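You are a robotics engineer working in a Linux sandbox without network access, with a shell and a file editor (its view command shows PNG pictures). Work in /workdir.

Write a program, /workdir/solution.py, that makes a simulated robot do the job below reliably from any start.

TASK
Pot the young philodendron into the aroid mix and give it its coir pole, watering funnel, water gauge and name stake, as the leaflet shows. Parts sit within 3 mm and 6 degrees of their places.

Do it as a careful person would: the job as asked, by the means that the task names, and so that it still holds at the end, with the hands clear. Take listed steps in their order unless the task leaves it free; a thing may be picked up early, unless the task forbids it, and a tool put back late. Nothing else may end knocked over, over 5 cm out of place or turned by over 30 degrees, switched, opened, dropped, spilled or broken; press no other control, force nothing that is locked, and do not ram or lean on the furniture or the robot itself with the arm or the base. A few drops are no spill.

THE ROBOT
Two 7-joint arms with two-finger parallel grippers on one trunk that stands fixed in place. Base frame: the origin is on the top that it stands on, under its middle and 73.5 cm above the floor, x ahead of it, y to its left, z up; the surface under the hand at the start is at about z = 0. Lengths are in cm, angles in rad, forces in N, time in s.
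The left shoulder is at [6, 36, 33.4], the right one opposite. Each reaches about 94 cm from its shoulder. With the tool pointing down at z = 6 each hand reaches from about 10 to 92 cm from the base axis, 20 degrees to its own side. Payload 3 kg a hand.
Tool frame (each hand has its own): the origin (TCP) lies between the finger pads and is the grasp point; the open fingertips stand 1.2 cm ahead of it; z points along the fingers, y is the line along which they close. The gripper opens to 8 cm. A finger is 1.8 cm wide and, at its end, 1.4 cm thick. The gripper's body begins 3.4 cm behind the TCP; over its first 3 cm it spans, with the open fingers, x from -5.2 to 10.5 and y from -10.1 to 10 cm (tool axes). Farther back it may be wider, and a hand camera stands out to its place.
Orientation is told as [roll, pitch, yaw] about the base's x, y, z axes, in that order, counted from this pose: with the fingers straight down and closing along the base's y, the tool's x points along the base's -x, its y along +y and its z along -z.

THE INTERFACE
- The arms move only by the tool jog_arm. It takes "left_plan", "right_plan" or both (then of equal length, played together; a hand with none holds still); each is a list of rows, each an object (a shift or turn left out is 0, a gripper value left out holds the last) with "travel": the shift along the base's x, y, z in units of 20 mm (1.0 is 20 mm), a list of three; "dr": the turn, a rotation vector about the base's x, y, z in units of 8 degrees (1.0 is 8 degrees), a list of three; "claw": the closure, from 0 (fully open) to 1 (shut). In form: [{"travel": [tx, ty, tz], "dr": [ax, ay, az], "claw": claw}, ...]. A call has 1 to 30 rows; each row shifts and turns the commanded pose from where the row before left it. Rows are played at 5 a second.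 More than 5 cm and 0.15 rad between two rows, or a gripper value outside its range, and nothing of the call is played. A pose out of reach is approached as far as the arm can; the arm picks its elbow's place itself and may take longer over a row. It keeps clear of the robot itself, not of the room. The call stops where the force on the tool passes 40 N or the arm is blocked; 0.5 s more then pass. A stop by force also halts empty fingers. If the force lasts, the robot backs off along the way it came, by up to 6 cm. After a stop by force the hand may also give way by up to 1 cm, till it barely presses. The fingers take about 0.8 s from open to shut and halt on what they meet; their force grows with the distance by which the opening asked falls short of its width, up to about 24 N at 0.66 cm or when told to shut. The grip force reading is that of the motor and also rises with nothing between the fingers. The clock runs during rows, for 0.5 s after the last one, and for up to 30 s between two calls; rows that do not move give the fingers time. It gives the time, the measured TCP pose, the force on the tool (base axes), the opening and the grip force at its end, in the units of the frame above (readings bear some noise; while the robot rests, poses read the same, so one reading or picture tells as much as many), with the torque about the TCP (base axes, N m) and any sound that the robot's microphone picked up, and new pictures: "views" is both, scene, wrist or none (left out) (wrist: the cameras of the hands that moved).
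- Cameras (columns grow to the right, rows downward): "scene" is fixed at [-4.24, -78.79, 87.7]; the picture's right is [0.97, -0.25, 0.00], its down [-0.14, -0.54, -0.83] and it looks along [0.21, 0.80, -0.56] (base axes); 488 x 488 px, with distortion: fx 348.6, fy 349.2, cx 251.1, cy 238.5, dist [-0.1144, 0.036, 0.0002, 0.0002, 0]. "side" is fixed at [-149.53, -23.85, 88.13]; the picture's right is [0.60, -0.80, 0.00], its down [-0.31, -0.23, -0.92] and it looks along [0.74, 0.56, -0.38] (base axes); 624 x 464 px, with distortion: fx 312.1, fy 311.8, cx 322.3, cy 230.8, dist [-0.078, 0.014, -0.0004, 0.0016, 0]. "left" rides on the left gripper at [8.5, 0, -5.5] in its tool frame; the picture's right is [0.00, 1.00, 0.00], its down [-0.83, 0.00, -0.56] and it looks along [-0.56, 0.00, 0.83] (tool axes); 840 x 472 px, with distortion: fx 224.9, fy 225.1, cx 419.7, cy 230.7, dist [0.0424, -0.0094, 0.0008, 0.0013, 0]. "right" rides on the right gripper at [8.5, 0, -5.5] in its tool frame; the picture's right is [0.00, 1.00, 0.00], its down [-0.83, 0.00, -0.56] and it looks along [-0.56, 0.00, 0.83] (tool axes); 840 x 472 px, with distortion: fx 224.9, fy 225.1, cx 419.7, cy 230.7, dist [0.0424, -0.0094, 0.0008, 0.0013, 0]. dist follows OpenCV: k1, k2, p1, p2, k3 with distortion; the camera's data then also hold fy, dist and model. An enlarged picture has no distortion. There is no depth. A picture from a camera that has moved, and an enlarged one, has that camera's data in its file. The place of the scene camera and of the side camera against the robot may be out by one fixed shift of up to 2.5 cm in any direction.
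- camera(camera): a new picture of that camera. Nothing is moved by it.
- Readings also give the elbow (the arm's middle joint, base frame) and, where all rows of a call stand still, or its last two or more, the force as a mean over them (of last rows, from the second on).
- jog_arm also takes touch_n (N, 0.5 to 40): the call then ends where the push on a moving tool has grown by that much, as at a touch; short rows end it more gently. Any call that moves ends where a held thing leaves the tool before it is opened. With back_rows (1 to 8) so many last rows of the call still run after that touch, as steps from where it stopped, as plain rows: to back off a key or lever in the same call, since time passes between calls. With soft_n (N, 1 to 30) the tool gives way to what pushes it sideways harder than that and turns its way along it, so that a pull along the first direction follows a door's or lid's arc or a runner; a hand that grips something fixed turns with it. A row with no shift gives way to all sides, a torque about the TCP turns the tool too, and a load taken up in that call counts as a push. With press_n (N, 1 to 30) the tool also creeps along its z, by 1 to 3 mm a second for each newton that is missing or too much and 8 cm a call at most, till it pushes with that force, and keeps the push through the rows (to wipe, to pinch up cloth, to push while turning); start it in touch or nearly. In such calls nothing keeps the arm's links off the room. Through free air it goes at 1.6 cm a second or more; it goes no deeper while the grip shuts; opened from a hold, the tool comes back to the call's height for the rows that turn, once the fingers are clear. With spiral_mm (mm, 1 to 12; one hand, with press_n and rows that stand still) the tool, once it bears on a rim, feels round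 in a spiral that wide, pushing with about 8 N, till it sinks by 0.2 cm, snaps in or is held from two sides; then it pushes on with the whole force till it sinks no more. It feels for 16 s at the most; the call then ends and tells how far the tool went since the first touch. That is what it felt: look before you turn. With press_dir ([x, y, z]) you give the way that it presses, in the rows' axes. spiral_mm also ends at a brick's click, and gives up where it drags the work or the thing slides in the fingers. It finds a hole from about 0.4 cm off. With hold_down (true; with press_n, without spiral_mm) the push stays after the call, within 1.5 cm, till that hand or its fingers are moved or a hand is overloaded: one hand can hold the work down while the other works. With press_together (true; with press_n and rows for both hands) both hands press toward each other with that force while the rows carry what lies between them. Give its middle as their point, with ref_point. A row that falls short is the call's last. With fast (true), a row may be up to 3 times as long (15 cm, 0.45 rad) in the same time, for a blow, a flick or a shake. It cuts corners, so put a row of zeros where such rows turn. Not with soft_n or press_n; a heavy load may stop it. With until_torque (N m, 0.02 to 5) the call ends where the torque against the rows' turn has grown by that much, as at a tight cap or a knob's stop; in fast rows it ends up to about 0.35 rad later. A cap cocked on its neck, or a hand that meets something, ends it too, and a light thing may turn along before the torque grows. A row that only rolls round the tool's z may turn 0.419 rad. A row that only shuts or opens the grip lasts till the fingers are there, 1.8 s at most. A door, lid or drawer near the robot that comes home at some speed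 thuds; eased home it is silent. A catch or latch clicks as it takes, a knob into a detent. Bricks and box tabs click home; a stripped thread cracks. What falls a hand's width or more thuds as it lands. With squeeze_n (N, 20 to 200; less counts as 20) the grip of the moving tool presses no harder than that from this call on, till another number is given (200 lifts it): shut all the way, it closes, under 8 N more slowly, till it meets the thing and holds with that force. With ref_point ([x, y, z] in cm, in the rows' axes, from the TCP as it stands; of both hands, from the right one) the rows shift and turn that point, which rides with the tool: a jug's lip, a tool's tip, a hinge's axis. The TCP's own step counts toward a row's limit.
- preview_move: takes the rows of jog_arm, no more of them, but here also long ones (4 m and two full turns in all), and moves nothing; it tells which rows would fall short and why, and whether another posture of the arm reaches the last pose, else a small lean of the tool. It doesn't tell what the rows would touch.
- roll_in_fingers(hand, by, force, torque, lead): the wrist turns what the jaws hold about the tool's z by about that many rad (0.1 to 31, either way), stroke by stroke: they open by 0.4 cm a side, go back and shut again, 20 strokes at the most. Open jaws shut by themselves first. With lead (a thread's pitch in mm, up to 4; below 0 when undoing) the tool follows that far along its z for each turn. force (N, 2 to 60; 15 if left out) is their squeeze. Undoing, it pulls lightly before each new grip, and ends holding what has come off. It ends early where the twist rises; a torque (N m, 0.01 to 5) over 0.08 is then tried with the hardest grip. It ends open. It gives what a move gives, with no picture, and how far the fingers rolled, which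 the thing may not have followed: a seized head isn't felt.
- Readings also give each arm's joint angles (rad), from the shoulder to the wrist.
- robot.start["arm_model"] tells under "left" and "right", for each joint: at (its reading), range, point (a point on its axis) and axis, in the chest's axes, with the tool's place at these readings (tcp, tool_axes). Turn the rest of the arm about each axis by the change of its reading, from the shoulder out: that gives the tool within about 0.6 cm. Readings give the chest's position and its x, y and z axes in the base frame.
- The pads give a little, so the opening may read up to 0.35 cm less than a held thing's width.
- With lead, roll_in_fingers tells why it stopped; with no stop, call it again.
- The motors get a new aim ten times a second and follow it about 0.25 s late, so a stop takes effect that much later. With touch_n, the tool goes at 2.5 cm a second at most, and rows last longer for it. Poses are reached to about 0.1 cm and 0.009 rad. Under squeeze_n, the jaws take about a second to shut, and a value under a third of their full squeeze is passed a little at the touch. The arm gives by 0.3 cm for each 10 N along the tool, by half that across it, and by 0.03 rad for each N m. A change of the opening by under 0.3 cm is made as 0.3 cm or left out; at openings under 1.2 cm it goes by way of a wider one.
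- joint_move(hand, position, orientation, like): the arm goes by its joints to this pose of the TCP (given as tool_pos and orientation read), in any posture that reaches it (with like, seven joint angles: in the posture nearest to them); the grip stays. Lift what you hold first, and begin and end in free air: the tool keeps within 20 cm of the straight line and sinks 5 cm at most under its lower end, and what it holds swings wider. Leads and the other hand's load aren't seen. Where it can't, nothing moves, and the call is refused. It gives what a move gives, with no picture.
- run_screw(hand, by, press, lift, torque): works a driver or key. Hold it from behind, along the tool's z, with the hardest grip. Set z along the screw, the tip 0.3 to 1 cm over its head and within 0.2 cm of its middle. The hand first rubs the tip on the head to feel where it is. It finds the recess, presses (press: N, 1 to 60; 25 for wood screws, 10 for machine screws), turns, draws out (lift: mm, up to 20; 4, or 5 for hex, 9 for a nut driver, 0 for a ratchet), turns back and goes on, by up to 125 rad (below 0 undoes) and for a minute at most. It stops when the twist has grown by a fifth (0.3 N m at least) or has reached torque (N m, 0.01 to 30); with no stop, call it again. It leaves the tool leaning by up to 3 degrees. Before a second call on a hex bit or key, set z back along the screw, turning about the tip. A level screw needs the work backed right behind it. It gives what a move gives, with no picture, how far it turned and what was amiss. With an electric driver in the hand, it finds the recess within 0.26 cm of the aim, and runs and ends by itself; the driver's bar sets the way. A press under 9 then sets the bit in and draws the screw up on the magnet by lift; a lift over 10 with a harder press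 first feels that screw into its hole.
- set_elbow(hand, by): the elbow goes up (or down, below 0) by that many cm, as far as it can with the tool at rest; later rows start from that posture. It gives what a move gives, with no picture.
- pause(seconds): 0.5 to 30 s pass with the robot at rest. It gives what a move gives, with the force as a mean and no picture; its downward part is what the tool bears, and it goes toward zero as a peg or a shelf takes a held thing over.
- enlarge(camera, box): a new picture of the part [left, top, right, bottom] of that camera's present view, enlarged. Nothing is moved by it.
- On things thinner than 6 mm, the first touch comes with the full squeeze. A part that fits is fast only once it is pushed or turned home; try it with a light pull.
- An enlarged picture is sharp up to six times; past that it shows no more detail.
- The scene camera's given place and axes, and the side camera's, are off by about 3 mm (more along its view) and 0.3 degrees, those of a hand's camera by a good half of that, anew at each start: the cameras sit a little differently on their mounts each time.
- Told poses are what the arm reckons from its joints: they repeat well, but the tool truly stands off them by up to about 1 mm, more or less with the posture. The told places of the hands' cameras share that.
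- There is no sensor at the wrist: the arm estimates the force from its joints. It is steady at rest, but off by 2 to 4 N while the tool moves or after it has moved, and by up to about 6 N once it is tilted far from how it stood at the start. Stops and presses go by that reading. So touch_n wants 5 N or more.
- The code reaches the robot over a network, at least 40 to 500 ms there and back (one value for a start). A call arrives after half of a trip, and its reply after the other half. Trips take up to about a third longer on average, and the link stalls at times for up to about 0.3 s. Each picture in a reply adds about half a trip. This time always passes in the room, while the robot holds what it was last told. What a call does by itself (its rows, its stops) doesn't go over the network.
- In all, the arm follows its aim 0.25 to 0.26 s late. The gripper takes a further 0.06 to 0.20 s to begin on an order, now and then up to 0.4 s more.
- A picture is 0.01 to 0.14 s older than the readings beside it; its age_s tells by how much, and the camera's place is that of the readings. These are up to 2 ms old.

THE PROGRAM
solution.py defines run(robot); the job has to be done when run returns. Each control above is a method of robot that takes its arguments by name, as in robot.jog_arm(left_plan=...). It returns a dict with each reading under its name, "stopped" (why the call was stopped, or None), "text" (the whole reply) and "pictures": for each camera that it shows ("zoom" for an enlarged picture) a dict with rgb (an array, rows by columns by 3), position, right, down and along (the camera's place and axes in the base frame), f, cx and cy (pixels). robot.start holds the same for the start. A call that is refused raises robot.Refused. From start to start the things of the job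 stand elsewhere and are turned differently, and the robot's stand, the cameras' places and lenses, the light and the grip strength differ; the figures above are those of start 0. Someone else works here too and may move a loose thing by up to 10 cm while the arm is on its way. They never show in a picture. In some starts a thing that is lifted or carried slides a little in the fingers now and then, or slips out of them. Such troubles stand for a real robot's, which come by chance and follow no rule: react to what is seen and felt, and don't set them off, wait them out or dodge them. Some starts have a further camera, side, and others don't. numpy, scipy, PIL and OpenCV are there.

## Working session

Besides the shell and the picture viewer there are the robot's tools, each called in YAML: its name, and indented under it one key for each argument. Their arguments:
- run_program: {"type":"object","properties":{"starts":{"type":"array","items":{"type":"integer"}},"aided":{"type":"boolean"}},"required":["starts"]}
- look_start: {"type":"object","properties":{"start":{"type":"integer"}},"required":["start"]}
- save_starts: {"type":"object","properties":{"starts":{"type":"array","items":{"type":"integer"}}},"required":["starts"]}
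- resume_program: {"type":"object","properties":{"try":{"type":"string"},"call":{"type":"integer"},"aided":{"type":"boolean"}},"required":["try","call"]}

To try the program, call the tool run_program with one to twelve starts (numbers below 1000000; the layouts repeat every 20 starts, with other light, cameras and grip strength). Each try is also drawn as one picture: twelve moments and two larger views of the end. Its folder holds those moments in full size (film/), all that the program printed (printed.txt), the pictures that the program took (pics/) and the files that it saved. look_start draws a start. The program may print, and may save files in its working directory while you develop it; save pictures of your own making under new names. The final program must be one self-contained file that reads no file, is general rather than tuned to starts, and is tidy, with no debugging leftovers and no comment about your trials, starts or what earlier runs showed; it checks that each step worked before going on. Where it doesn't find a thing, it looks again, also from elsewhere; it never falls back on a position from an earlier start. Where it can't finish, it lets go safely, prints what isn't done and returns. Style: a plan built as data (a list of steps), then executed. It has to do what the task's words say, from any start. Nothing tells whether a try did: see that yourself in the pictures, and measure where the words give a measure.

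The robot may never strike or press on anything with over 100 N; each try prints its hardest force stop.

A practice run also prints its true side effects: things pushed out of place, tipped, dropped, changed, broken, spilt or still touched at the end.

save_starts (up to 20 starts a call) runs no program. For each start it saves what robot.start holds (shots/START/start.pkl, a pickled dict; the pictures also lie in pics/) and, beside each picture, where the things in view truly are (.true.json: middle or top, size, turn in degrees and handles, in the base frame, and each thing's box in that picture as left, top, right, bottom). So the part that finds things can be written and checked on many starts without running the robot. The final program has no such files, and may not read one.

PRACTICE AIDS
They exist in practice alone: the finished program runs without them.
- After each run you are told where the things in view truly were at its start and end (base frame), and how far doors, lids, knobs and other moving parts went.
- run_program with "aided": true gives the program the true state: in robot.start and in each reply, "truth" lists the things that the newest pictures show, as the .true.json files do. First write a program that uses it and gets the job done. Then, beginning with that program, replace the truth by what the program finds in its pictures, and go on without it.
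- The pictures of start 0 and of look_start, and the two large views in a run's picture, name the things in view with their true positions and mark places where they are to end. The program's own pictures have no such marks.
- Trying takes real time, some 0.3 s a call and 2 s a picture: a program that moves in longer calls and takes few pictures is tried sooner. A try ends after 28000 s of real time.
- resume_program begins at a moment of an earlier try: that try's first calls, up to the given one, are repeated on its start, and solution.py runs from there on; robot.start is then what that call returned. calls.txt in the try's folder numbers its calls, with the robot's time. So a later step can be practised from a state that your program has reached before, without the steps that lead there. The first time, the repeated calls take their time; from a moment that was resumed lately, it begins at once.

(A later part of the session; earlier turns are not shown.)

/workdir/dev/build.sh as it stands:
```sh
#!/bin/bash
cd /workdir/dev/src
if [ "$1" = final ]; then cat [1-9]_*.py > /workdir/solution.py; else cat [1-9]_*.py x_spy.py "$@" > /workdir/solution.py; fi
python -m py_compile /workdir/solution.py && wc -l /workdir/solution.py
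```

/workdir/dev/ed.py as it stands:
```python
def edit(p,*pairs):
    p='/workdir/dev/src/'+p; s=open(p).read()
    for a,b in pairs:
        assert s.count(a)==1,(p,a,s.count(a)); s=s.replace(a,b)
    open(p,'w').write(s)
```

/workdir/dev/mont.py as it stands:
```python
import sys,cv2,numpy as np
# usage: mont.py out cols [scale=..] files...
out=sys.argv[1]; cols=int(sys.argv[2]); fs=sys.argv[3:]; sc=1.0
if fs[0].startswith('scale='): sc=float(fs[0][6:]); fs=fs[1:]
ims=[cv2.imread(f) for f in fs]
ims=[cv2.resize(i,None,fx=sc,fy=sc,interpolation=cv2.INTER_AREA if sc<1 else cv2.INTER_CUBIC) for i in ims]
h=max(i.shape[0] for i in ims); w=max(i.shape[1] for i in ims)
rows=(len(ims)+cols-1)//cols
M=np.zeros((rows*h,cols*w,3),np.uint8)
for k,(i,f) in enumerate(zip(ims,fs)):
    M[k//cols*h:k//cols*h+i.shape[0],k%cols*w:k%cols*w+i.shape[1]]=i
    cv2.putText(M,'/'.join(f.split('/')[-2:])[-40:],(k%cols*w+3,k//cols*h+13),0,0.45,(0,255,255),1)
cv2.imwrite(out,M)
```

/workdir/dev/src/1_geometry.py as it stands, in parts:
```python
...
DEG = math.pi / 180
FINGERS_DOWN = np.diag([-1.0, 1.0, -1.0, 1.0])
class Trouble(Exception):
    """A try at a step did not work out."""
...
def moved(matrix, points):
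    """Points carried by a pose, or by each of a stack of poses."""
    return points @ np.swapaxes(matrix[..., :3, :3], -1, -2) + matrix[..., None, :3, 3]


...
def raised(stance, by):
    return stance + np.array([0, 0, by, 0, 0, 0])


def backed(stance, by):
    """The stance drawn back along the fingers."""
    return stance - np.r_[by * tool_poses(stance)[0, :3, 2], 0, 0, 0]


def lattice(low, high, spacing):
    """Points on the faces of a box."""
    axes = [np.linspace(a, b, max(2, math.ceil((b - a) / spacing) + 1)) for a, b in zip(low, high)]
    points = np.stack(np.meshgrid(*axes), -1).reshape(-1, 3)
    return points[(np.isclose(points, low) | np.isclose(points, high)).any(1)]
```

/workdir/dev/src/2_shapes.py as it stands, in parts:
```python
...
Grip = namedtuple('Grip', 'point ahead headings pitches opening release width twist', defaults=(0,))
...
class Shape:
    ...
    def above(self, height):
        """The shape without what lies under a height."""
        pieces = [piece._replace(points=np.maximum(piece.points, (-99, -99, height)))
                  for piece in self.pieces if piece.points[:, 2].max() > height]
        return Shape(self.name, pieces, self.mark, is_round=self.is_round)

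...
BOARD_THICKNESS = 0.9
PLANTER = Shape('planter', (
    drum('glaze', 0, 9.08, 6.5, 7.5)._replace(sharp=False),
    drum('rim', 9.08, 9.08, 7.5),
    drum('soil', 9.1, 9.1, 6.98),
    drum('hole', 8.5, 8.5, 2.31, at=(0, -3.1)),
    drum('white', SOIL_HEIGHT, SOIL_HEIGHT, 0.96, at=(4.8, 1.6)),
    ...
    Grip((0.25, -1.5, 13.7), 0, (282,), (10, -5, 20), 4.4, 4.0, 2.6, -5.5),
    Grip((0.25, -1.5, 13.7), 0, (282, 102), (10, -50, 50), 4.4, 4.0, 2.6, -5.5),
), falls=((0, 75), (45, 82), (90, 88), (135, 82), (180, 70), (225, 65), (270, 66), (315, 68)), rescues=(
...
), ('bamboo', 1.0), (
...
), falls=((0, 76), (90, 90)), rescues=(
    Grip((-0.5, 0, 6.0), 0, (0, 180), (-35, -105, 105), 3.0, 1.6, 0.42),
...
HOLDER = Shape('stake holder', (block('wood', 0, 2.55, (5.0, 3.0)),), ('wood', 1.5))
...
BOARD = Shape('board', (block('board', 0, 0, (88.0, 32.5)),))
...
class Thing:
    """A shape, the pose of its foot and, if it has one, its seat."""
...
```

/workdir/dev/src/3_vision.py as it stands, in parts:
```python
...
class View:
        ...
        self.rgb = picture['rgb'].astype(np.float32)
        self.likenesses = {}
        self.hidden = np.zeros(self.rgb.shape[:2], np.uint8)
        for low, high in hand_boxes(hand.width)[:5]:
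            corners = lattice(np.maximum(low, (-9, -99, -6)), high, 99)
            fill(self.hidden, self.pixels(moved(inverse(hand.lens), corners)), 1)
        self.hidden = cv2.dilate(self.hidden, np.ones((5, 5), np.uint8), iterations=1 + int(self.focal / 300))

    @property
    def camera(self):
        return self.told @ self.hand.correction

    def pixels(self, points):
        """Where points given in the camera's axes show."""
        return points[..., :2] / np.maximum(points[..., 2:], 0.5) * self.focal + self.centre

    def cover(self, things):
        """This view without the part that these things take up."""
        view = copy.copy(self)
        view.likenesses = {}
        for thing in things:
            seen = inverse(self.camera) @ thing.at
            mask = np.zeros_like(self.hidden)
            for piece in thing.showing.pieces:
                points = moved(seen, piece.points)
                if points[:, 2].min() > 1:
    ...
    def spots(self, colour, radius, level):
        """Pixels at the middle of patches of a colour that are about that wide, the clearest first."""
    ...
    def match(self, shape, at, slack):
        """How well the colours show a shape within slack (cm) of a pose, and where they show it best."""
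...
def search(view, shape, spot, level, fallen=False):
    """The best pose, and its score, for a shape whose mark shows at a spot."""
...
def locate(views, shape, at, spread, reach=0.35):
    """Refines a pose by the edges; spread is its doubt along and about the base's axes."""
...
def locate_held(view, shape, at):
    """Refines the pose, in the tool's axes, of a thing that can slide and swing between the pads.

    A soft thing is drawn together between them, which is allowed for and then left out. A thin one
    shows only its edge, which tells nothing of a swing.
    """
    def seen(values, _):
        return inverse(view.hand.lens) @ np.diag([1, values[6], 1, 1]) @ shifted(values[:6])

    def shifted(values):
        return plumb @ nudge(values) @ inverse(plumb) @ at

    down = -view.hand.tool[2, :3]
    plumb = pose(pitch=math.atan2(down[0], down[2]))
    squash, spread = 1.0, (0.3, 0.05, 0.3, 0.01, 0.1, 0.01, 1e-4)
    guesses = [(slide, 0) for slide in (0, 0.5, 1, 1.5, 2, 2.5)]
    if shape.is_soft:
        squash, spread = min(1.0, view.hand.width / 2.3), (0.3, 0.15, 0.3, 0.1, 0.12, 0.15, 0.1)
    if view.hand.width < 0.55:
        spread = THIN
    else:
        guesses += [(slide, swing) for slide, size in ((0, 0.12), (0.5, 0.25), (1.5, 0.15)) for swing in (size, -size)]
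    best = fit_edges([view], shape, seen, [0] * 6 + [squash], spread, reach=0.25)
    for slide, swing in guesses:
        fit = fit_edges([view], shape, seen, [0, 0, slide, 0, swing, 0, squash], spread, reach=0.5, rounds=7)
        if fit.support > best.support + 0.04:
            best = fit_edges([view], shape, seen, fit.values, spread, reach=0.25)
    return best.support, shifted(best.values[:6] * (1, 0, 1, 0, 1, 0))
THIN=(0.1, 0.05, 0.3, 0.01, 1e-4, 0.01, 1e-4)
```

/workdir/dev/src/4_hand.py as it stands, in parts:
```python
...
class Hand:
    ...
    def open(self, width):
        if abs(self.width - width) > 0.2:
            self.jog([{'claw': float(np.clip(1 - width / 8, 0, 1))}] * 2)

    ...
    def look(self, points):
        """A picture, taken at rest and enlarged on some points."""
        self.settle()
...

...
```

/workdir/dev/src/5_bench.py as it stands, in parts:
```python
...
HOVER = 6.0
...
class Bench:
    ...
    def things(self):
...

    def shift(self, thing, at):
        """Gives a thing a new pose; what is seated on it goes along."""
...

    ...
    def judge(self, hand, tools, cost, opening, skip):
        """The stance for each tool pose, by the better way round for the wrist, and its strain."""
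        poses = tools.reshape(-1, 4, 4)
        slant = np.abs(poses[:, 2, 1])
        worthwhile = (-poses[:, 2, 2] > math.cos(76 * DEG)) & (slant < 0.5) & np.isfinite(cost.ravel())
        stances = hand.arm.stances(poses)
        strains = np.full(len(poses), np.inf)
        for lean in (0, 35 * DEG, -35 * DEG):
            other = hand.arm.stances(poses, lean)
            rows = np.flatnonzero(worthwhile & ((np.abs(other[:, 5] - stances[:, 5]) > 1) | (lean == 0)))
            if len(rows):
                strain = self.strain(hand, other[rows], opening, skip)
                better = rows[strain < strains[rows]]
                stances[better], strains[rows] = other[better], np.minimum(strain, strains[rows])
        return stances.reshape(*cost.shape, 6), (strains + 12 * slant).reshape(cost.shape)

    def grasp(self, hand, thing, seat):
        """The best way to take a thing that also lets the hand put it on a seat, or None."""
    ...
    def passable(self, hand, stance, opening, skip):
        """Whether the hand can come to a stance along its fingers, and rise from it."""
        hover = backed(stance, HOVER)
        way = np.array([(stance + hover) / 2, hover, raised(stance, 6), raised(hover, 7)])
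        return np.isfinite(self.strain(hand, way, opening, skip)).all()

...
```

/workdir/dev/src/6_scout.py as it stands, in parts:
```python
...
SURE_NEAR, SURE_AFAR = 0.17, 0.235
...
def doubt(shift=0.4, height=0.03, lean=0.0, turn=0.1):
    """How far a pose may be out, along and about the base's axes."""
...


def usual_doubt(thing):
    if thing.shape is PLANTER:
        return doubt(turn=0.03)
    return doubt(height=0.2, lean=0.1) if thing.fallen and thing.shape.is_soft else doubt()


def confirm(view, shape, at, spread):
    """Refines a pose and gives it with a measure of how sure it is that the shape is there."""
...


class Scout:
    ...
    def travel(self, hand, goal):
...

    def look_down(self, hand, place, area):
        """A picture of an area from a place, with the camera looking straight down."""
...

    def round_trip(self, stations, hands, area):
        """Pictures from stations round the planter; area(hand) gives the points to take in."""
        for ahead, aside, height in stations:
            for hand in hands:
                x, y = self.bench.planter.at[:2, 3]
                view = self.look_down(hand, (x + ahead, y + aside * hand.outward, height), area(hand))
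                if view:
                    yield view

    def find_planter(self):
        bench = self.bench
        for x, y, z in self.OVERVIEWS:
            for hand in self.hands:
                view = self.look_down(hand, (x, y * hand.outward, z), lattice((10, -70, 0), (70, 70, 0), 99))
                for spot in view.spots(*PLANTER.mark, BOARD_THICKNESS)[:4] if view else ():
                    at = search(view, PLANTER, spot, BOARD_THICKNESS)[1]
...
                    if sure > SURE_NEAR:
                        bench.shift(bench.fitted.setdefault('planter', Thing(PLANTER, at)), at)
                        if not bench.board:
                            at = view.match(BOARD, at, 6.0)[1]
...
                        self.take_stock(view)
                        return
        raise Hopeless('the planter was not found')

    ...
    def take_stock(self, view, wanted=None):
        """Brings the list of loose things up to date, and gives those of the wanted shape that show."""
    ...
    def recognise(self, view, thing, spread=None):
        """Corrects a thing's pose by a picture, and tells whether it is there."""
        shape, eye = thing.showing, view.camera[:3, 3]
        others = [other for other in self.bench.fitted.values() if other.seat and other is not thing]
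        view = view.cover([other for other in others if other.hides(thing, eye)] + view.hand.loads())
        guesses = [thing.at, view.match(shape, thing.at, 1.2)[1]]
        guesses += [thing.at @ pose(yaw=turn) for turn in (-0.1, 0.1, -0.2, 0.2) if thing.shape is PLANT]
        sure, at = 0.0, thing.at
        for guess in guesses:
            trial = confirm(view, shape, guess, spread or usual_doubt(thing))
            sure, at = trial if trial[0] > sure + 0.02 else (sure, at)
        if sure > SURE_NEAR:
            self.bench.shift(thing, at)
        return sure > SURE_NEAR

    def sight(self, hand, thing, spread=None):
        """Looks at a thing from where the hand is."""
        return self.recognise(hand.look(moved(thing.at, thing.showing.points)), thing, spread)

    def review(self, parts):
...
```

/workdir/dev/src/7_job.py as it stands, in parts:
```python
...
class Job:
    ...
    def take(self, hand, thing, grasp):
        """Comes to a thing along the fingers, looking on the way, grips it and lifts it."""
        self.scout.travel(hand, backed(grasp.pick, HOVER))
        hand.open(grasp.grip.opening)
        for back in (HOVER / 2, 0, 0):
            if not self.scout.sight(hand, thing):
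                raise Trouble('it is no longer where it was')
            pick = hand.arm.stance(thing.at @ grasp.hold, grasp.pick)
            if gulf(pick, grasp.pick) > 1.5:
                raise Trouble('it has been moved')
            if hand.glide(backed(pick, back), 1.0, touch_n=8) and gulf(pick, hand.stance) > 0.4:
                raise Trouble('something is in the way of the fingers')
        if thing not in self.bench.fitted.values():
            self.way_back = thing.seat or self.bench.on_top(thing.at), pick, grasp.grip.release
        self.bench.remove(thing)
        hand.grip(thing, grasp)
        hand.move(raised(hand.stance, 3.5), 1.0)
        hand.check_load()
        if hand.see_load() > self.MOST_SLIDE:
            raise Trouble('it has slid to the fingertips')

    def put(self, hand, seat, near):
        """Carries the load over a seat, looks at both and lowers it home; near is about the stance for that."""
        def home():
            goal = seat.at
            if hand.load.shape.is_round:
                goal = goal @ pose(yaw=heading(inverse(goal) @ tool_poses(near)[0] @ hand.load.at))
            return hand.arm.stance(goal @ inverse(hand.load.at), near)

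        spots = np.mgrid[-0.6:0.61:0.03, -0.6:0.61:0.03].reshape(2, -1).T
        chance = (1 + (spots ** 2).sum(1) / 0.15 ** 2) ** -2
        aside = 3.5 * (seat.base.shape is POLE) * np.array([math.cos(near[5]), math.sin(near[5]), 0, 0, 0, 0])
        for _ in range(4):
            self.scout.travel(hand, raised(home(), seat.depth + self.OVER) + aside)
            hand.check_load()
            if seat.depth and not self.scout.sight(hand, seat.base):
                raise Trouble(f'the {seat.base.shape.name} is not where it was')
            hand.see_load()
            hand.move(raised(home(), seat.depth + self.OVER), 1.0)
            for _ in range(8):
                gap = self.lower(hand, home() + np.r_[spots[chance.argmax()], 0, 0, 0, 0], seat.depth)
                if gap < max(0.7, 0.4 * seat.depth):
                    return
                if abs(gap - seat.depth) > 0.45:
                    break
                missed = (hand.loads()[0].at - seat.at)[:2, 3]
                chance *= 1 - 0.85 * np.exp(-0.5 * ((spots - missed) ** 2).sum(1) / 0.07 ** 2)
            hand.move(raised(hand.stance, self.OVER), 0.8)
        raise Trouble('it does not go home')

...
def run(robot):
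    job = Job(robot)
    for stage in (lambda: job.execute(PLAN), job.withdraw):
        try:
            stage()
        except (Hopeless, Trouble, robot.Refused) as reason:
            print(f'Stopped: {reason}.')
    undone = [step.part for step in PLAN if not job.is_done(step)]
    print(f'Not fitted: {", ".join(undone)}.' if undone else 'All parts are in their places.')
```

View /workdir/view/a.png

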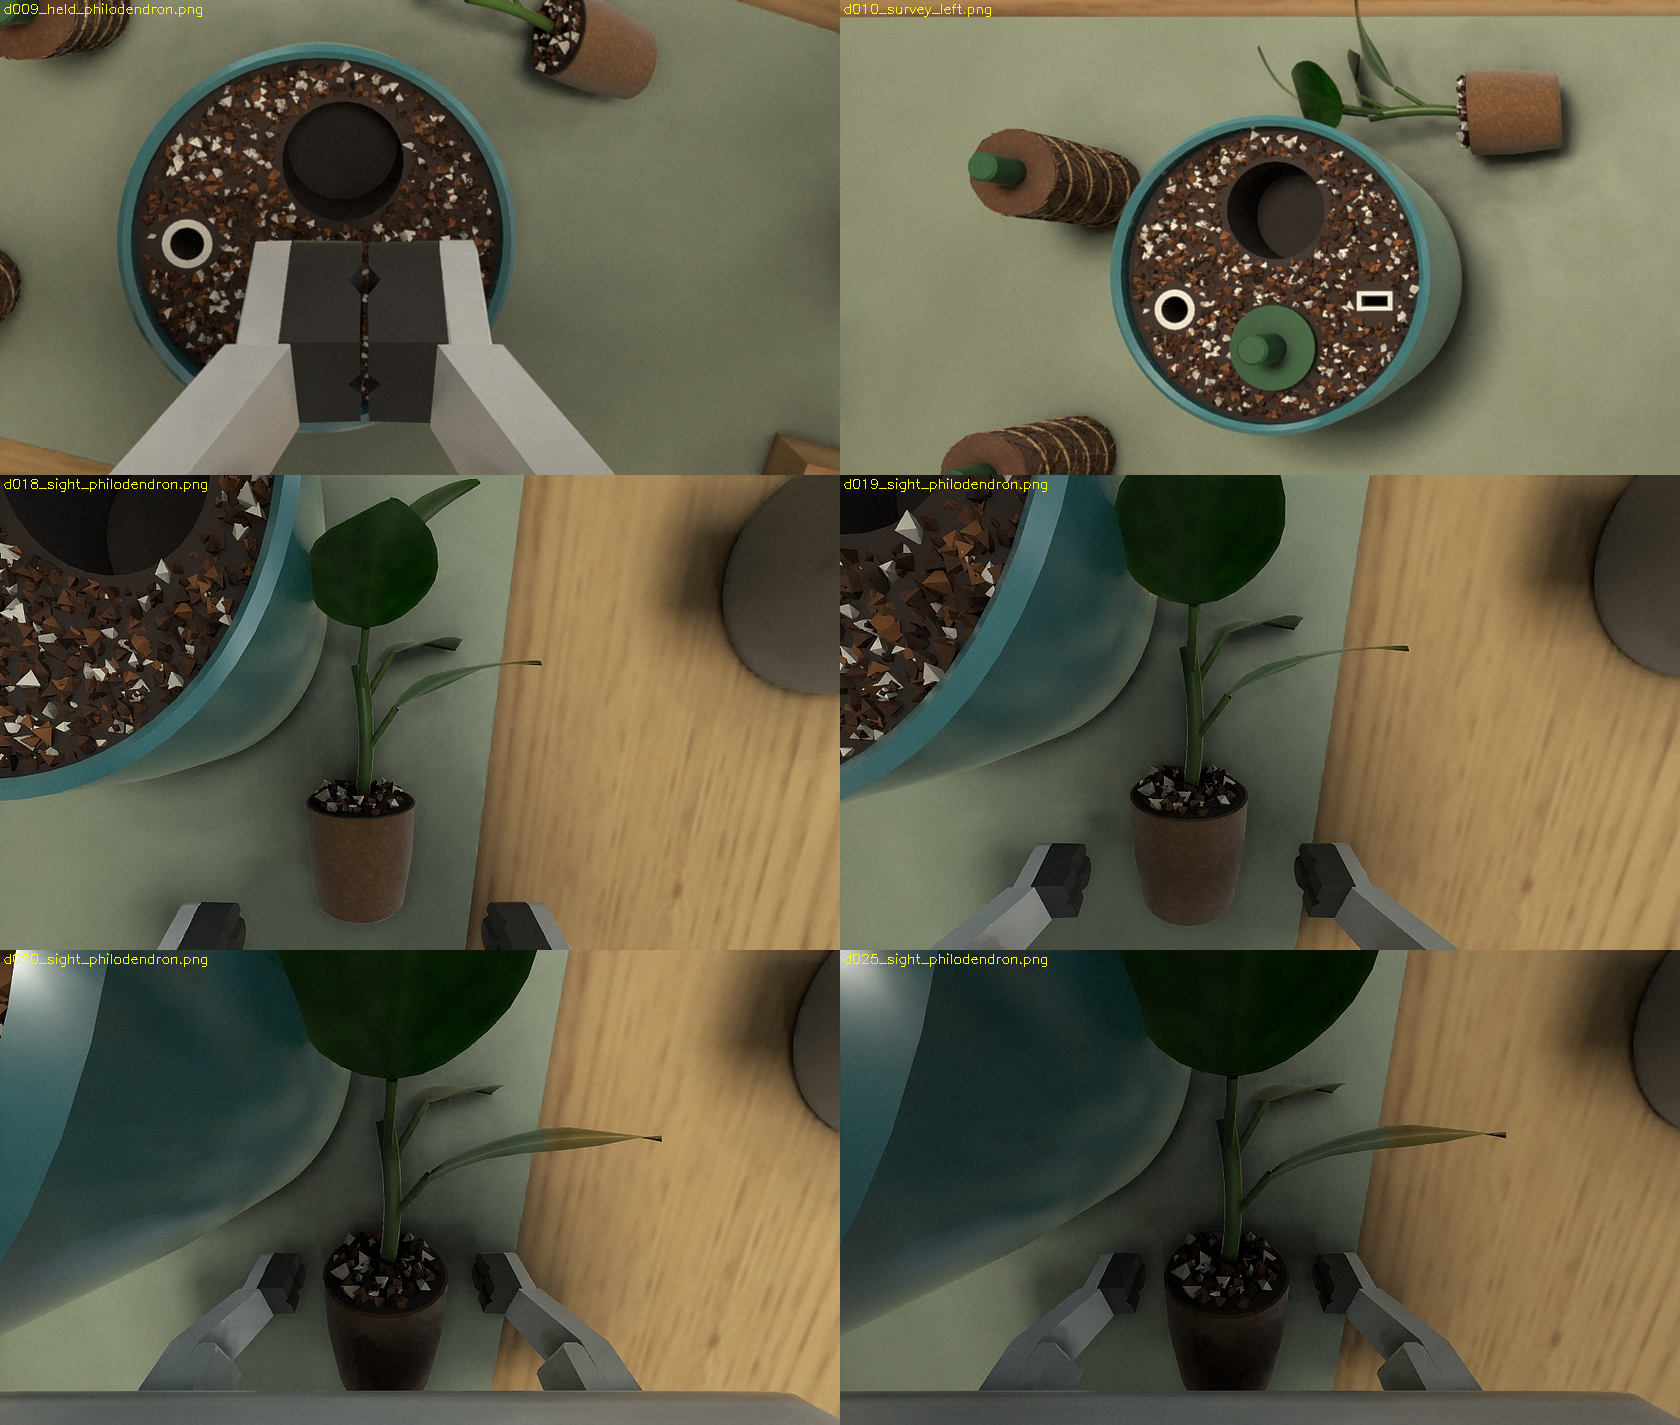

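```bash
cd /workdir && python - <<'E'
exec(open('dev/ed.py').read())
edit('3_vision.py',
('''    squash, spread = 1.0, (0.3, 0.05, 0.3, 0.01, 0.1, 0.01, 1e-4)
''','''    squash, spread, kept = 1.0, (0.3, 0.05, 0.3, 0.01, 0.1, 0.01, 1e-4), (1, 0, 1, 0, 1, 0)
'''),
("        spread = THIN\n","        spread, kept = (0.1, 0.05, 0.3, 0.01, 1e-4, 0.01, 1e-4), (0, 0, 1, 0, 0, 0)\n"),
("shifted(best.values[:6] * (1, 0, 1, 0, 1, 0))\nTHIN=(0.1, 0.05, 0.3, 0.01, 1e-4, 0.01, 1e-4)\n","shifted(best.values[:6] * kept)\n"))
edit('2_shapes.py',
('''    Grip((-1.0, 0, 6.3), 0, (0, 180), (20, -55, 60), 2.4, 1.6, 0.42),
    Grip((-1.4, 0, 6.4), 0, (0, 180), (20, -55, 60), 2.4, 1.6, 0.42),
''','''    Grip((-0.45, 0, 6.2), 0, (0, 180), (20, -55, 60), 2.4, 1.6, 0.42),
'''),
('''    Grip((0.25, -1.5, 13.7), 0, (282, 102), (10''','''    Grip((0.25, -1.5, 13.7), 0, (102,), (-10, -20, 5), 4.4, 4.0, 2.6, -5.5),
    Grip((0.25, -1.5, 13.7), 0, (282, 102), (10'''))
edit('5_bench.py',
("raised(hover, 7)])","raised(hover, 3)])"),
('''        worthwhile = (-poses[:, 2, 2] > math.cos(76 * DEG)) & (slant < 0.5) & np.isfinite(cost.ravel())
        stances = hand.arm.stances(poses)
        strains = np.full(len(poses), np.inf)
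        for lean in (0, 35 * DEG, -35 * DEG):
            other = hand.arm.stances(poses, lean)
''','''        worthwhile = (-poses[:, 2, 2] > math.cos(76 * DEG)) & (slant < 0.5) & np.isfinite(cost.ravel())
        poses = np.where(worthwhile[:, None, None], poses, FINGERS_DOWN)
        stances = hand.arm.stances(poses)
        strains = np.full(len(poses), np.inf)
        for lean in (0, 35 * DEG, -35 * DEG):
            other = hand.arm.stances(poses, lean)
'''))
edit('6_scout.py',
('''    if thing.shape is PLANTER:
        return doubt(turn=0.03)
''','''    if thing.shape is PLANTER or thing.shape is HOLDER:
        return doubt(turn=0.03)
    if thing.is_sunk:
        return doubt(0.15, turn=0.05)
'''),
('''    def round_trip(''','''    def overviews(self, hands):
        """Pictures of the whole bench."""
        for x, y, z in self.OVERVIEWS:
            for hand in hands:
                view = self.look_down(hand, (x, y * hand.outward, z), lattice((10, -70, 0), (70, 70, 0), 99))
                if view:
                    yield view

    def round_trip('''),
('''        for x, y, z in self.OVERVIEWS:
            for hand in self.hands:
                view = self.look_down(hand, (x, y * hand.outward, z), lattice((10, -70, 0), (70, 70, 0), 99))
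                for spot in view.spots(*PLANTER.mark, BOARD_THICKNESS)[:4] if view else ():
                    at = search(view, PLANTER, spot, BOARD_THICKNESS)[1]
                    sure, at = confirm(view, PLANTER, at, doubt())
                    if sure > SURE_NEAR:
                        bench.shift(bench.fitted.setdefault('planter', Thing(PLANTER, at)), at)
                        if not bench.board:
                            at = view.match(BOARD, at, 6.0)[1]
                            bench.board = Thing(BOARD, locate([view], BOARD, at, doubt(1.0, 0, turn=0.25), 1.5)[1])
                        self.take_stock(view)
                        return
''','''        for view in self.overviews(self.hands):
            for spot in view.spots(*PLANTER.mark, BOARD_THICKNESS)[:4]:
                at = search(view, PLANTER, spot, BOARD_THICKNESS)[1]
                sure, at = confirm(view, PLANTER, at, doubt())
                if sure > SURE_NEAR:
                    bench.shift(bench.fitted.setdefault('planter', Thing(PLANTER, at)), at)
                    if not bench.board:
                        at = view.match(BOARD, at, 6.0)[1]
                        bench.board = Thing(BOARD, locate([view], BOARD, at, doubt(1.0, 0, turn=0.25), 1.5)[1])
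                    self.take_stock(view)
                    return
'''),
('''        others = [other for other in self.bench.fitted.values() if other.seat and other is not thing]
''','''        others = [other for other in self.bench.things() if other.is_sunk and other is not thing]
'''),
('''        guesses = [thing.at, view.match(shape, thing.at, 1.2)[1]]
''','''        guesses = [thing.seat.at, thing.at] if thing.is_sunk else [thing.at, view.match(shape, thing.at, 1.2)[1]]
'''),
('''        """Looks at a thing from where the hand is."""
        return self.recognise(hand.look(moved(thing.at, thing.showing.points)), thing, spread)
''','''        """Looks at a thing from where the hand is; at the holder first, if it stands in that."""
        holders = [thing.seat.base] if thing.is_sunk and thing.seat.base.shape is HOLDER else []
        view = hand.look(np.concatenate([moved(each.at, each.showing.points) for each in (thing, *holders)]))
        for holder in holders:
            self.recognise(view, holder)
        return self.recognise(view, thing, spread)
'''))
edit('2_shapes.py',
('''    @property
    def showing(self):
        """The shape without what is sunk in its seat."""
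        return self.shape.above(self.seat.depth) if self.seat and not self.shape.is_hollow else self.shape
''','''    @property
    def is_sunk(self):
        """Whether it sits in a hole or over a peg."""
        return self.seat is not None and self.seat.depth > 0

    @property
    def showing(self):
        """The shape without what is sunk in its seat."""
        return self.shape.above(self.seat.depth) if self.is_sunk and not self.shape.is_hollow else self.shape
'''))
edit('7_job.py',
('''        self.scout.travel(hand, backed(grasp.pick, HOVER))
''','''        if hand.board_colour is None and not any(self.scout.overviews([hand])):
            raise Trouble(f'the {hand.side} camera does not show the board')
        self.scout.travel(hand, backed(grasp.pick, HOVER))
'''),
("        for back in (HOVER / 2, 0, 0):","        for back in (HOVER / 2, 0) if thing.fallen else (HOVER / 2, 0, 0):"),
("if abs(gap - seat.depth) > 0.45:","if abs(gap - seat.depth) > 0.6:"),
("/ 0.07 ** 2)","/ 0.1 ** 2)"),
("except (Hopeless, Trouble, robot.Refused) as reason:","except (Hopeless, Trouble, robot.Refused) as reason:"))
E
(python dev/t_plan.py 3 0 6 11 > /tmp/p0 &  python dev/t_plan.py 10 12 18 5 > /tmp/p1; wait); cat /tmp/p0 /tmp/p1 | cut -c1-130; dev/build.sh
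```

```text
 3  l0 p-5 -166>-168 c7.8,8.9| l0 p30 -150>-75 c2.8,1.6| l0 p50 90>90 c2.7,0.7| r0 p20 -30>15 c2.8,1.2| r0 p10 0>0 c3.6,3.5| r0 p4
 0  l0 p10 87>-168 c9.0,8.9| l0 p20 0>0 c3.9,1.3| l0 p60 90>90 c2.7,0.8| r0 p20 15>15 c3.1,1.2| r0 p10 30>30 c3.0,3.5| r0 p10 0>0 
 6  r0 p10 173>192 c9.0,8.9| l0 p20 15>0 c1.8,1.3| l0 p60 90>90 c2.7,0.8| r0 p15 15>30 c3.0,1.0| r0 p10 60>60 c3.9,3.5| r0 p25 15>
11  r0 p10 107>192 c8.8,8.9| l0 p20 30>0 c3.2,1.3| l0 p50 90>90 c2.7,0.7| l0 p20 0>15 c2.8,1.2| r0 p15 75>75 c3.3,3.4| r0 p30 15>1
10  r0 p10 170>192 c8.3,8.9| l0 p20 0>0 c3.0,1.3| l0 p50 90>90 c2.7,0.7| r0 p20 0>15 c2.8,1.2| r0 p10 105>105 c1.6,3.1| r0 p10 0>0
12  r0 p10 31>192 c7.6,8.9| l0 p20 0>0 c4.0,1.3| l0 p50 90>90 c2.7,0.7| r0 p15 15>30 c2.8,1.0| r0 p10 105>105 c1.4,3.1| r0 p35 45>
18  r0 p10 232>192 c7.7,8.9| l0 p20 90>0 c2.1,1.3| l0 p50 90>90 c2.7,0.7| r0 p15 0>30 c2.1,1.0| r0 p30 -60>-60 c2.2,3.3| r0 p15 0>
 5  l0 p20 25>-168 c8.2,8.8| l0 p35 15>15 c1.4,1.6| l0 p50 90>90 c2.7,0.7| l0 p15 0>30 c2.2,1.0| r0 p20 -45>-45 c3.1,3.4| r0 p40 0
1601 /workdir/solution.py
```

run_program:
  starts: [3,7,10,11,12,9]
  aided: true

```text
start 3: the program ran to its end; ended at 589 s after 303 calls; force stops 0; side effects: none; picture: runs/022_start3/film.png
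truly, at the start (base frame, cm): young philodendron middle [35.5, 21.1, 8.5], turned -88.0 degrees; coir pole section middle [34.0, -11.8, 5.4], turned -117.0 degrees; coir pole section middle [25.3, -29.7, 5.4], turned -21.0 degrees; coir pole section middle [44.8, -15.1, 5.4], turned -92.0 degrees; watering funnel middle [41.1, -28.1, 3.3], turned -152.0 degrees; water gauge middle [46.7, 17.0, 4.8], turned -168.0 degrees; bamboo name stake middle [38.1, 33.5, 4.9], turned -90.0 degrees; leaflet middle [60.1, 13.0, 13.3], turned -89.0 degrees; glazed planter middle [30.0, 3.5, 6.4], turned -90.0 degrees
truly, at the end (base frame, cm): young philodendron middle [25.1, 3.7, 14.1], turned -88.0 degrees; coir pole section middle [33.3, 3.5, 14.4], turned -72.0 degrees; coir pole section middle [33.4, 3.6, 28.4], turned -21.0 degrees; coir pole section middle [33.3, 3.6, 21.4], turned -92.0 degrees; watering funnel middle [33.4, 3.5, 33.3], turned -152.0 degrees; water gauge middle [31.6, -1.3, 10.6], turned -93.0 degrees; bamboo name stake middle [31.1, 8.2, 10.1], turned -91.0 degrees
[303 p61] All parts are in their places.
[303 p61] t 588.9 cpu 51

start 7: the program ran to its end; ended at 534 s after 334 calls; force stops 0; side effects: none; picture: runs/022_start7/film.png
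truly, at the start (base frame, cm): young philodendron middle [37.1, 22.9, 8.5], turned 104.0 degrees; coir pole section middle [28.0, -10.0, 5.4], turned 110.0 degrees; coir pole section middle [28.4, -25.4, 5.4], turned 127.0 degrees; coir pole section middle [36.6, -12.0, 5.4], turned 152.0 degrees; watering funnel middle [36.7, -30.1, 3.3], turned 97.0 degrees; bamboo name stake middle [38.1, 33.5, 4.9], turned -90.0 degrees; leaflet middle [60.7, 3.0, 13.3], turned -93.0 degrees
truly, at the end (base frame, cm): young philodendron middle [25.0, 3.8, 14.1], turned -91.0 degrees; coir pole section middle [33.4, 3.5, 21.4], turned 110.0 degrees; coir pole section middle [33.4, 3.5, 14.4], turned 127.0 degrees; coir pole section middle [33.5, 3.5, 28.4], turned 157.0 degrees; watering funnel middle [33.5, 3.5, 33.3], turned 96.0 degrees; water gauge middle [31.6, -1.3, 10.6], turned -56.0 degrees; bamboo name stake middle [31.2, 8.2, 10.1], turned -90.0 degrees
[151 p32] first pole section: it has slid to the fingertips
[334 p67] All parts are in their places.
[334 p67] t 534.1 cpu 67

start 10: the program ran to its end; ended at 1552 s after 893 calls; force stops 0; side effects: none; picture: runs/022_start10/film.png
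truly, at the start (base frame, cm): young philodendron middle [28.3, 23.6, 8.5], turned -112.0 degrees; coir pole section middle [24.8, -10.2, 5.4], turned -109.0 degrees; coir pole section middle [43.6, -29.9, 5.4], turned -166.0 degrees; coir pole section middle [39.8, -11.7, 5.4], turned -18.0 degrees; watering funnel middle [34.9, -28.2, 3.3], turned -38.0 degrees; water gauge middle [42.6, 28.7, 4.8], turned 75.0 degrees; bamboo name stake middle [38.1, 33.5, 4.9], turned -90.0 degrees; leaflet middle [60.4, 1.8, 13.3], turned -89.0 degrees; glazed planter middle [30.0, 3.5, 6.4], turned -90.0 degrees; work board middle [31.2, 3.5, 1.8], turned -90.0 degrees
truly, at the end (base frame, cm): young philodendron middle [25.0, 3.7, 14.1], turned -89.0 degrees; coir pole section middle [24.8, -10.2, 5.4], turned -109.0 degrees; coir pole section middle [43.6, -29.8, 5.4], turned -167.0 degrees; coir pole section middle [39.8, -11.6, 5.4], turned -19.0 degrees; watering funnel middle [34.9, -28.2, 3.3], turned -38.0 degrees; water gauge middle [31.5, -1.3, 10.6], turned 75.0 degrees; bamboo name stake middle [31.2, 8.2, 10.1], turned -90.0 degrees
[166 p34] first pole section: the planter is not where it was
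[260 p50] first pole section: the planter is not where it was
[353 p66] first pole section: the planter is not where it was
[447 p82] first pole section: the planter is not where it was
[541 p98] first pole section: the planter is not where it was
[635 p114] first pole section: the planter is not where it was
[729 p130] first pole section: the planter is not where it was
[823 p146] first pole section: the planter is not where it was
[889 p156] Stopped: the first pole section could not be fitted.
[893 p156] Not fitted: first pole section, second pole section, third pole section, funnel.
[893 p156] t 1552.0 cpu 171

start 11: the program ran to its end; ended at 1202 s after 696 calls; force stops 0; side effects: none; picture: runs/022_start11/film.png
truly, at the start (base frame, cm): young philodendron middle [29.8, 24.9, 8.5], turned -175.0 degrees; coir pole section middle [27.6, -13.7, 5.4], turned 46.0 degrees; coir pole section middle [29.5, -32.3, 5.4], turned 14.0 degrees; coir pole section middle [44.5, 3.5, 5.4], turned -105.0 degrees; watering funnel middle [47.3, -21.9, 3.3], turned 170.0 degrees; water gauge middle [41.0, 39.6, 4.8], turned -73.0 degrees; bamboo name stake middle [38.1, 33.5, 4.9], turned -90.0 degrees; leaflet middle [60.3, 8.8, 13.3], turned -91.0 degrees; glazed planter middle [29.9, 3.5, 6.4], turned -90.0 degrees; work board middle [31.2, 3.5, 1.8], turned -90.0 degrees
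truly, at the end (base frame, cm): young philodendron middle [25.1, 3.7, 14.1], turned -87.0 degrees; coir pole section middle [26.6, -13.7, 5.4], turned 50.0 degrees; coir pole section middle [29.5, -32.3, 5.4], turned 14.0 degrees; coir pole section middle [33.3, 3.5, 14.4], turned -90.0 degrees; watering funnel middle [47.3, -21.9, 3.3], turned 170.0 degrees; water gauge middle [31.5, -1.3, 10.6], turned -99.0 degrees; bamboo name stake middle [31.2, 8.2, 10.1], turned -90.0 degrees
[119 p24] water gauge: it has slid to the fingertips
[230 p45] first pole section: it is no longer where it was
[321 p59] second pole section: the pole section is not where it was
[403 p72] second pole section: the pole section is not where it was
[484 p85] second pole section: the pole section is not where it was
[552 p95] second pole section: it is no longer where it was
[582 p101] second pole section: the pole section is not where it was
[650 p111] second pole section: it is no longer where it was
[667 p114] second pole section: it is no longer where it was
[687 p118] second pole section: it is no longer where it was
[690 p118] Stopped: the second pole section could not be fitted.
[696 p118] Not fitted: second pole section, third pole section, funnel.
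[696 p118] t 1202.0 cpu 112

start 12: the program ran to its end; ended at 601 s after 374 calls; force stops 0; side effects: none; picture: runs/022_start12/film.png
truly, at the start (base frame, cm): young philodendron middle [26.1, 20.7, 8.5], turned 109.0 degrees; coir pole section middle [44.9, -10.6, 5.4], turned -158.0 degrees; coir pole section middle [23.4, -20.6, 5.4], turned -179.0 degrees; coir pole section middle [25.6, -10.4, 5.4], turned 54.0 degrees; watering funnel middle [41.1, -27.9, 3.3], turned -16.0 degrees; water gauge middle [43.4, 41.0, 4.8], turned 4.0 degrees; bamboo name stake middle [38.1, 33.5, 4.9], turned -90.0 degrees; leaflet middle [60.7, 3.8, 13.3], turned -91.0 degrees; glazed planter middle [30.0, 3.5, 6.4], turned -90.0 degrees
truly, at the end (base frame, cm): young philodendron middle [25.1, 3.7, 14.1], turned -90.0 degrees; coir pole section middle [33.5, 3.5, 28.4], turned -157.0 degrees; coir pole section middle [33.4, 3.5, 21.4], turned -178.0 degrees; coir pole section middle [33.4, 3.5, 14.4], turned 70.0 degrees; watering funnel middle [33.5, 3.5, 33.3], turned -15.0 degrees; water gauge middle [31.5, -1.3, 10.6], turned 5.0 degrees; bamboo name stake middle [31.2, 8.2, 10.1], turned -90.0 degrees
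[32 p6] philodendron: it is no longer where it was
[374 p67] All parts are in their places.
[374 p67] t 601.3 cpu 59

start 9: the program ran to its end; ended at 586 s after 316 calls; force stops 0; side effects: none; picture: runs/022_start9/film.png
truly, at the start (base frame, cm): young philodendron middle [37.1, 20.0, 8.5], turned 17.0 degrees; coir pole section middle [41.0, -13.0, 5.4], turned -29.0 degrees; coir pole section middle [42.6, -21.8, 5.4], turned 113.0 degrees; coir pole section middle [31.3, -11.6, 5.4], turned 88.0 degrees; watering funnel middle [35.5, -29.8, 3.3], turned -153.0 degrees; water gauge middle [34.2, 31.9, 4.8], turned -112.0 degrees; bamboo name stake middle [38.1, 33.5, 4.9], turned -90.0 degrees; leaflet middle [60.8, 5.6, 13.3], turned -89.0 degrees; glazed planter middle [30.0, 3.5, 6.4], turned -90.0 degrees; work board middle [31.2, 3.5, 1.8], turned -90.0 degrees
truly, at the end (base frame, cm): young philodendron middle [25.1, 3.8, 14.1], turned -90.0 degrees; coir pole section middle [33.4, 3.6, 21.4], turned -29.0 degrees; coir pole section middle [33.4, 3.6, 28.4], turned 113.0 degrees; coir pole section middle [33.4, 3.5, 14.4], turned 148.0 degrees; watering funnel middle [33.4, 3.6, 33.3], turned -150.0 degrees; water gauge middle [31.6, -1.3, 10.6], turned -128.0 degrees; bamboo name stake middle [31.2, 8.2, 10.1], turned -90.0 degrees
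[316 p61] All parts are in their places.
[316 p61] t 586.2 cpu 53
```

```bash
cd /workdir && grep -E "confirm planter|SIGHT planter" runs/022_start10/log.txt | awk -F'[][ ]' '$2>=120 && $2<=262' | cut -c1-130 | head -24; echo; grep -E "confirm pole|SIGHT pole|PRINT|GRASP.*\(" runs/022_start11/log.txt | awk -F'[][ ]' '($2>=205 && $2<=325) || ($2>=535 && $2<=553)' | cut -c1-160 | head -64;  python dev/mont.py view/a.png 2 runs/022_start10/d034*.png runs/022_start11/d045*.png runs/022_start11/d059*.png runs/022_start11/d095*.png
```

```text
[126 p26]     confirm planter 0.52 [29.92  3.44  0.88] tilt 0
[126 p26]     confirm planter 0.52 [29.92  3.44  0.88] tilt 0
[126 p26] SIGHT planter True [29.92  3.44  0.88] err [-0.08 -0.06 -0.02] tilt 0.0/0 yaw -90.2/-90.0 
[166 p34]     confirm planter 0.12 [29.96  3.57  0.92] tilt 0
[166 p34]     confirm planter 0.04 [29.31  3.62  0.89] tilt 0
[166 p34] SIGHT planter False [29.92  3.44  0.88] err [-0.08 -0.06 -0.02] tilt 0.0/0 yaw -90.2/-90.0 
[186 p36]     confirm planter 0.12 [29.87  3.56  0.9 ] tilt 0
[186 p36]     confirm planter 0.12 [29.87  3.56  0.9 ] tilt 0
[186 p36] SIGHT planter False [29.92  3.44  0.88] err [-0.08 -0.06 -0.02] tilt 0.0/0 yaw -90.2/-90.0 
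[193 p37]     confirm planter 0.40 [29.82  3.44  0.89] tilt 0
[198 p38]     confirm planter 0.45 [29.81  3.5   0.88] tilt 0
[198 p38]     confirm planter 0.45 [29.81  3.5   0.88] tilt 0
[198 p38] SIGHT planter True [29.81  3.5   0.88] err [-0.19  0.   -0.02] tilt 0.0/0 yaw -92.3/-90.0 
[205 p39]     confirm planter 0.14 [29.89  3.58  0.91] tilt 0
[205 p39]     confirm planter 0.05 [29.45  3.27  0.89] tilt 0
[205 p39] SIGHT planter False [29.81  3.5   0.88] err [-0.19  0.   -0.02] tilt 0.0/0 yaw -92.3/-90.0 
[211 p40]     confirm planter 0.40 [29.79  3.46  0.89] tilt 0
[216 p41]     confirm planter 0.46 [29.79  3.48  0.88] tilt 0
[216 p41]     confirm planter 0.46 [29.79  3.48  0.88] tilt 0
[216 p41] SIGHT planter True [29.79  3.48  0.88] err [-0.21 -0.02 -0.02] tilt 0.0/0 yaw -91.0/-90.0 
[222 p42]     confirm planter 0.11 [29.86  3.54  0.92] tilt 0
[222 p42]     confirm planter 0.11 [29.86  3.54  0.92] tilt 0
[222 p42] SIGHT planter False [29.79  3.48  0.88] err [-0.21 -0.02 -0.02] tilt 0.0/0 yaw -91.0/-90.0 
[228 p43]     confirm planter 0.40 [29.82  3.46  0.89] tilt 0

[222 p43]     confirm pole section 0.37 [ 27.86 -13.8    0.89] tilt 0
[222 p43]     confirm pole section 0.40 [ 29.68 -31.97   0.89] tilt 0
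[222 p43]     confirm pole section 0.30 [44.55  3.22  0.89] tilt 0
[222 p43] GRASP 2.2s right pole (0, array([44.55,  3.22,  6.79]), array([-0., 20., -0.]), array([33.33,  3.45, 15.8 ]), array([ 0., 20., 15.]))
[222 p43] GRASP 2.8s right pole (0, array([ 27.86, -13.8 ,   6.79]), array([-0., 20., 75.]), array([33.33,  3.45, 15.8 ]), array([ 0., 20., 15.]))
[222 p43] GRASP 2.6s right pole (0, array([ 29.68, -31.97,   6.79]), array([ -0.,  35., -15.]), array([33.33,  3.45, 15.8 ]), array([  0.,  35., -45.]))
[227 p44]     confirm pole section 0.10 [44.53  3.46  0.89] tilt 0
[227 p44]     confirm pole section 0.19 [44.76  3.77  0.86] tilt 0
[227 p44] SIGHT pole True [44.76  3.77  0.86] err [ 0.26  0.27 -0.04] tilt 0.0/0 
[230 p45]     confirm pole section 0.16 [44.67  3.76  0.83] tilt 0
[230 p45]     confirm pole section 0.17 [44.67  3.75  0.83] tilt 0
[230 p45] SIGHT pole False [44.76  3.77  0.86] err [ 0.26  0.27 -0.04] tilt 0.0/0 
[230 p45] PRINT first pole section: it is no longer where it was
[239 p46]     confirm pole section 0.40 [ 30.07 -31.59   0.89] tilt 0
[239 p46]     confirm pole section 0.42 [ 28.23 -13.32   0.89] tilt 0
[239 p46]     confirm pole section 0.46 [44.85  3.58  0.89] tilt 0
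[239 p46]     confirm pole section 0.10 [ 47.33 -19.76   0.89] tilt 0
[239 p46] GRASP 2.2s left pole (0, array([44.85,  3.58,  6.79]), array([ 0., 20.,  0.]), array([33.33,  3.45, 15.8 ]), array([ 0., 20., 15.]))
[239 p46] GRASP 2.9s right pole (0, array([ 28.23, -13.32,   6.79]), array([ 0., 15., 75.]), array([33.33,  3.45, 15.8 ]), array([ 0., 15., 30.]))
[239 p46] GRASP 2.7s right pole (0, array([ 30.07, -31.59,   6.79]), array([ -0.,  35., -15.]), array([33.33,  3.45, 15.8 ]), array([  0.,  35., -45.]))
[246 p47]     confirm pole section 0.51 [44.4   3.53  0.88] tilt 0
[246 p47]     confirm pole section 0.51 [44.4   3.53  0.88] tilt 0
[246 p47] SIGHT pole True [44.4   3.53  0.88] err [-0.1   0.03 -0.02] tilt 0.0/0 
[249 p48]     confirm pole section 0.44 [44.4   3.54  0.84] tilt 0
[249 p48]     confirm pole section 0.44 [44.4   3.54  0.84] tilt 0
[249 p48] SIGHT pole True [44.4   3.54  0.84] err [-0.1   0.04 -0.06] tilt 0.0/0 
[252 p49]     confirm pole section 0.45 [44.39  3.55  0.82] tilt 0
[252 p49]     confirm pole section 0.45 [44.39  3.55  0.82] tilt 0
[252 p49] SIGHT pole True [44.39  3.55  0.82] err [-0.11  0.05 -0.08] tilt 0.0/0 
[293 p53]     confirm pole section 0.43 [33.26  3.5   9.87] tilt 0
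[293 p53]     confirm pole section 0.45 [33.24  3.5   9.87] tilt 0
[293 p53] SIGHT pole True [33.26  3.5   9.87] err [-0.04 -0.01 -0.03] tilt 0.2/0 misfit 0.12
[300 p54]     confirm pole section 0.38 [ 30.03 -31.63   0.89] tilt 0
[300 p54]     confirm pole section 0.39 [ 28.22 -13.31   0.89] tilt 0
[300 p54] GRASP 2.9s right pole (0, array([ 28.22, -13.31,   6.79]), array([ 0., 10., 60.]), array([33.31,  3.53, 22.76]), array([ 0., 10., 60.]))
[305 p55]     confirm pole section 0.15 [ 27.77 -13.41   0.89] tilt 0
[305 p55]     confirm pole section 0.22 [ 27.62 -13.27   0.85] tilt 0
[305 p55] SIGHT pole True [ 27.62 -13.27   0.85] err [ 0.02  0.43 -0.05] tilt 0.0/0 
[308 p56]     confirm pole section 0.20 [ 27.61 -13.31   0.81] tilt 0
[308 p56]     confirm pole section 0.21 [ 27.62 -13.31   0.81] tilt 0
[308 p56] SIGHT pole True [ 27.61 -13.31   0.81] err [ 0.01  0.39 -0.09] tilt 0.0/0 
[311 p57]     confirm pole section 0.19 [ 27.59 -13.34   0.75] tilt 0
[311 p57]     confirm pole section 0.19 [ 27.59 -13.33   0.75] tilt 0
[311 p57] SIGHT pole True [ 27.59 -13.34   0.75] err [-0.01  0.36 -0.15] tilt 0.0/0 
[321 p59]     confirm pole section 0.17 [33.27  3.74  9.86] tilt 0
[321 p59]     confirm pole section 0.17 [33.27  3.74  9.86] tilt 0
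[321 p59] SIGHT pole False [33.31  3.53  9.86] err [ 0.01  0.03 -0.04] tilt 0.0/0 misfit 0.00
[321 p59] PRINT second pole section: the pole section is not where it was
[538 p92]     confirm pole section 0.02 [33.33  3.63 16.82] tilt 0
[538 p92]     confirm pole section 0.02 [33.33  3.63 16.82] tilt 0
[538 p92] SIGHT pole False [33.34  3.5  16.83] err [ 0.04 -0.    6.93] tilt 0.0/0 misfit 0.00
[544 p93]     confirm pole section 0.39 [ 27.14 -13.83   0.89] tilt 0
[544 p93]     confirm pole section 0.40 [ 29.64 -31.99   0.89] tilt 0
[544 p93] GRASP 2.8s right pole (0, array([ 27.14, -13.83,   6.79]), array([ 0., 15., 60.]), array([33.34,  3.5 , 22.73]), array([ 0., 15., 60.]))
[549 p94]     confirm pole section 0.21 [ 26.87 -13.5    0.87] tilt 0
[549 p94]     confirm pole section 0.20 [ 26.9  -13.36   0.86] tilt 0
[549 p94] SIGHT pole True [ 26.87 -13.5    0.87] err [-0.03  0.2  -0.03] tilt 0.0/0 
[552 p95]     confirm pole section 0.17 [ 26.82 -13.59   0.84] tilt 0
[552 p95]     confirm pole section 0.18 [ 26.91 -13.35   0.84] tilt 0
[552 p95] SIGHT pole False [ 26.87 -13.5    0.87] err [-0.03  0.2  -0.03] tilt 0.0/0 
[552 p95] PRINT second pole section: it is no longer where it was
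```

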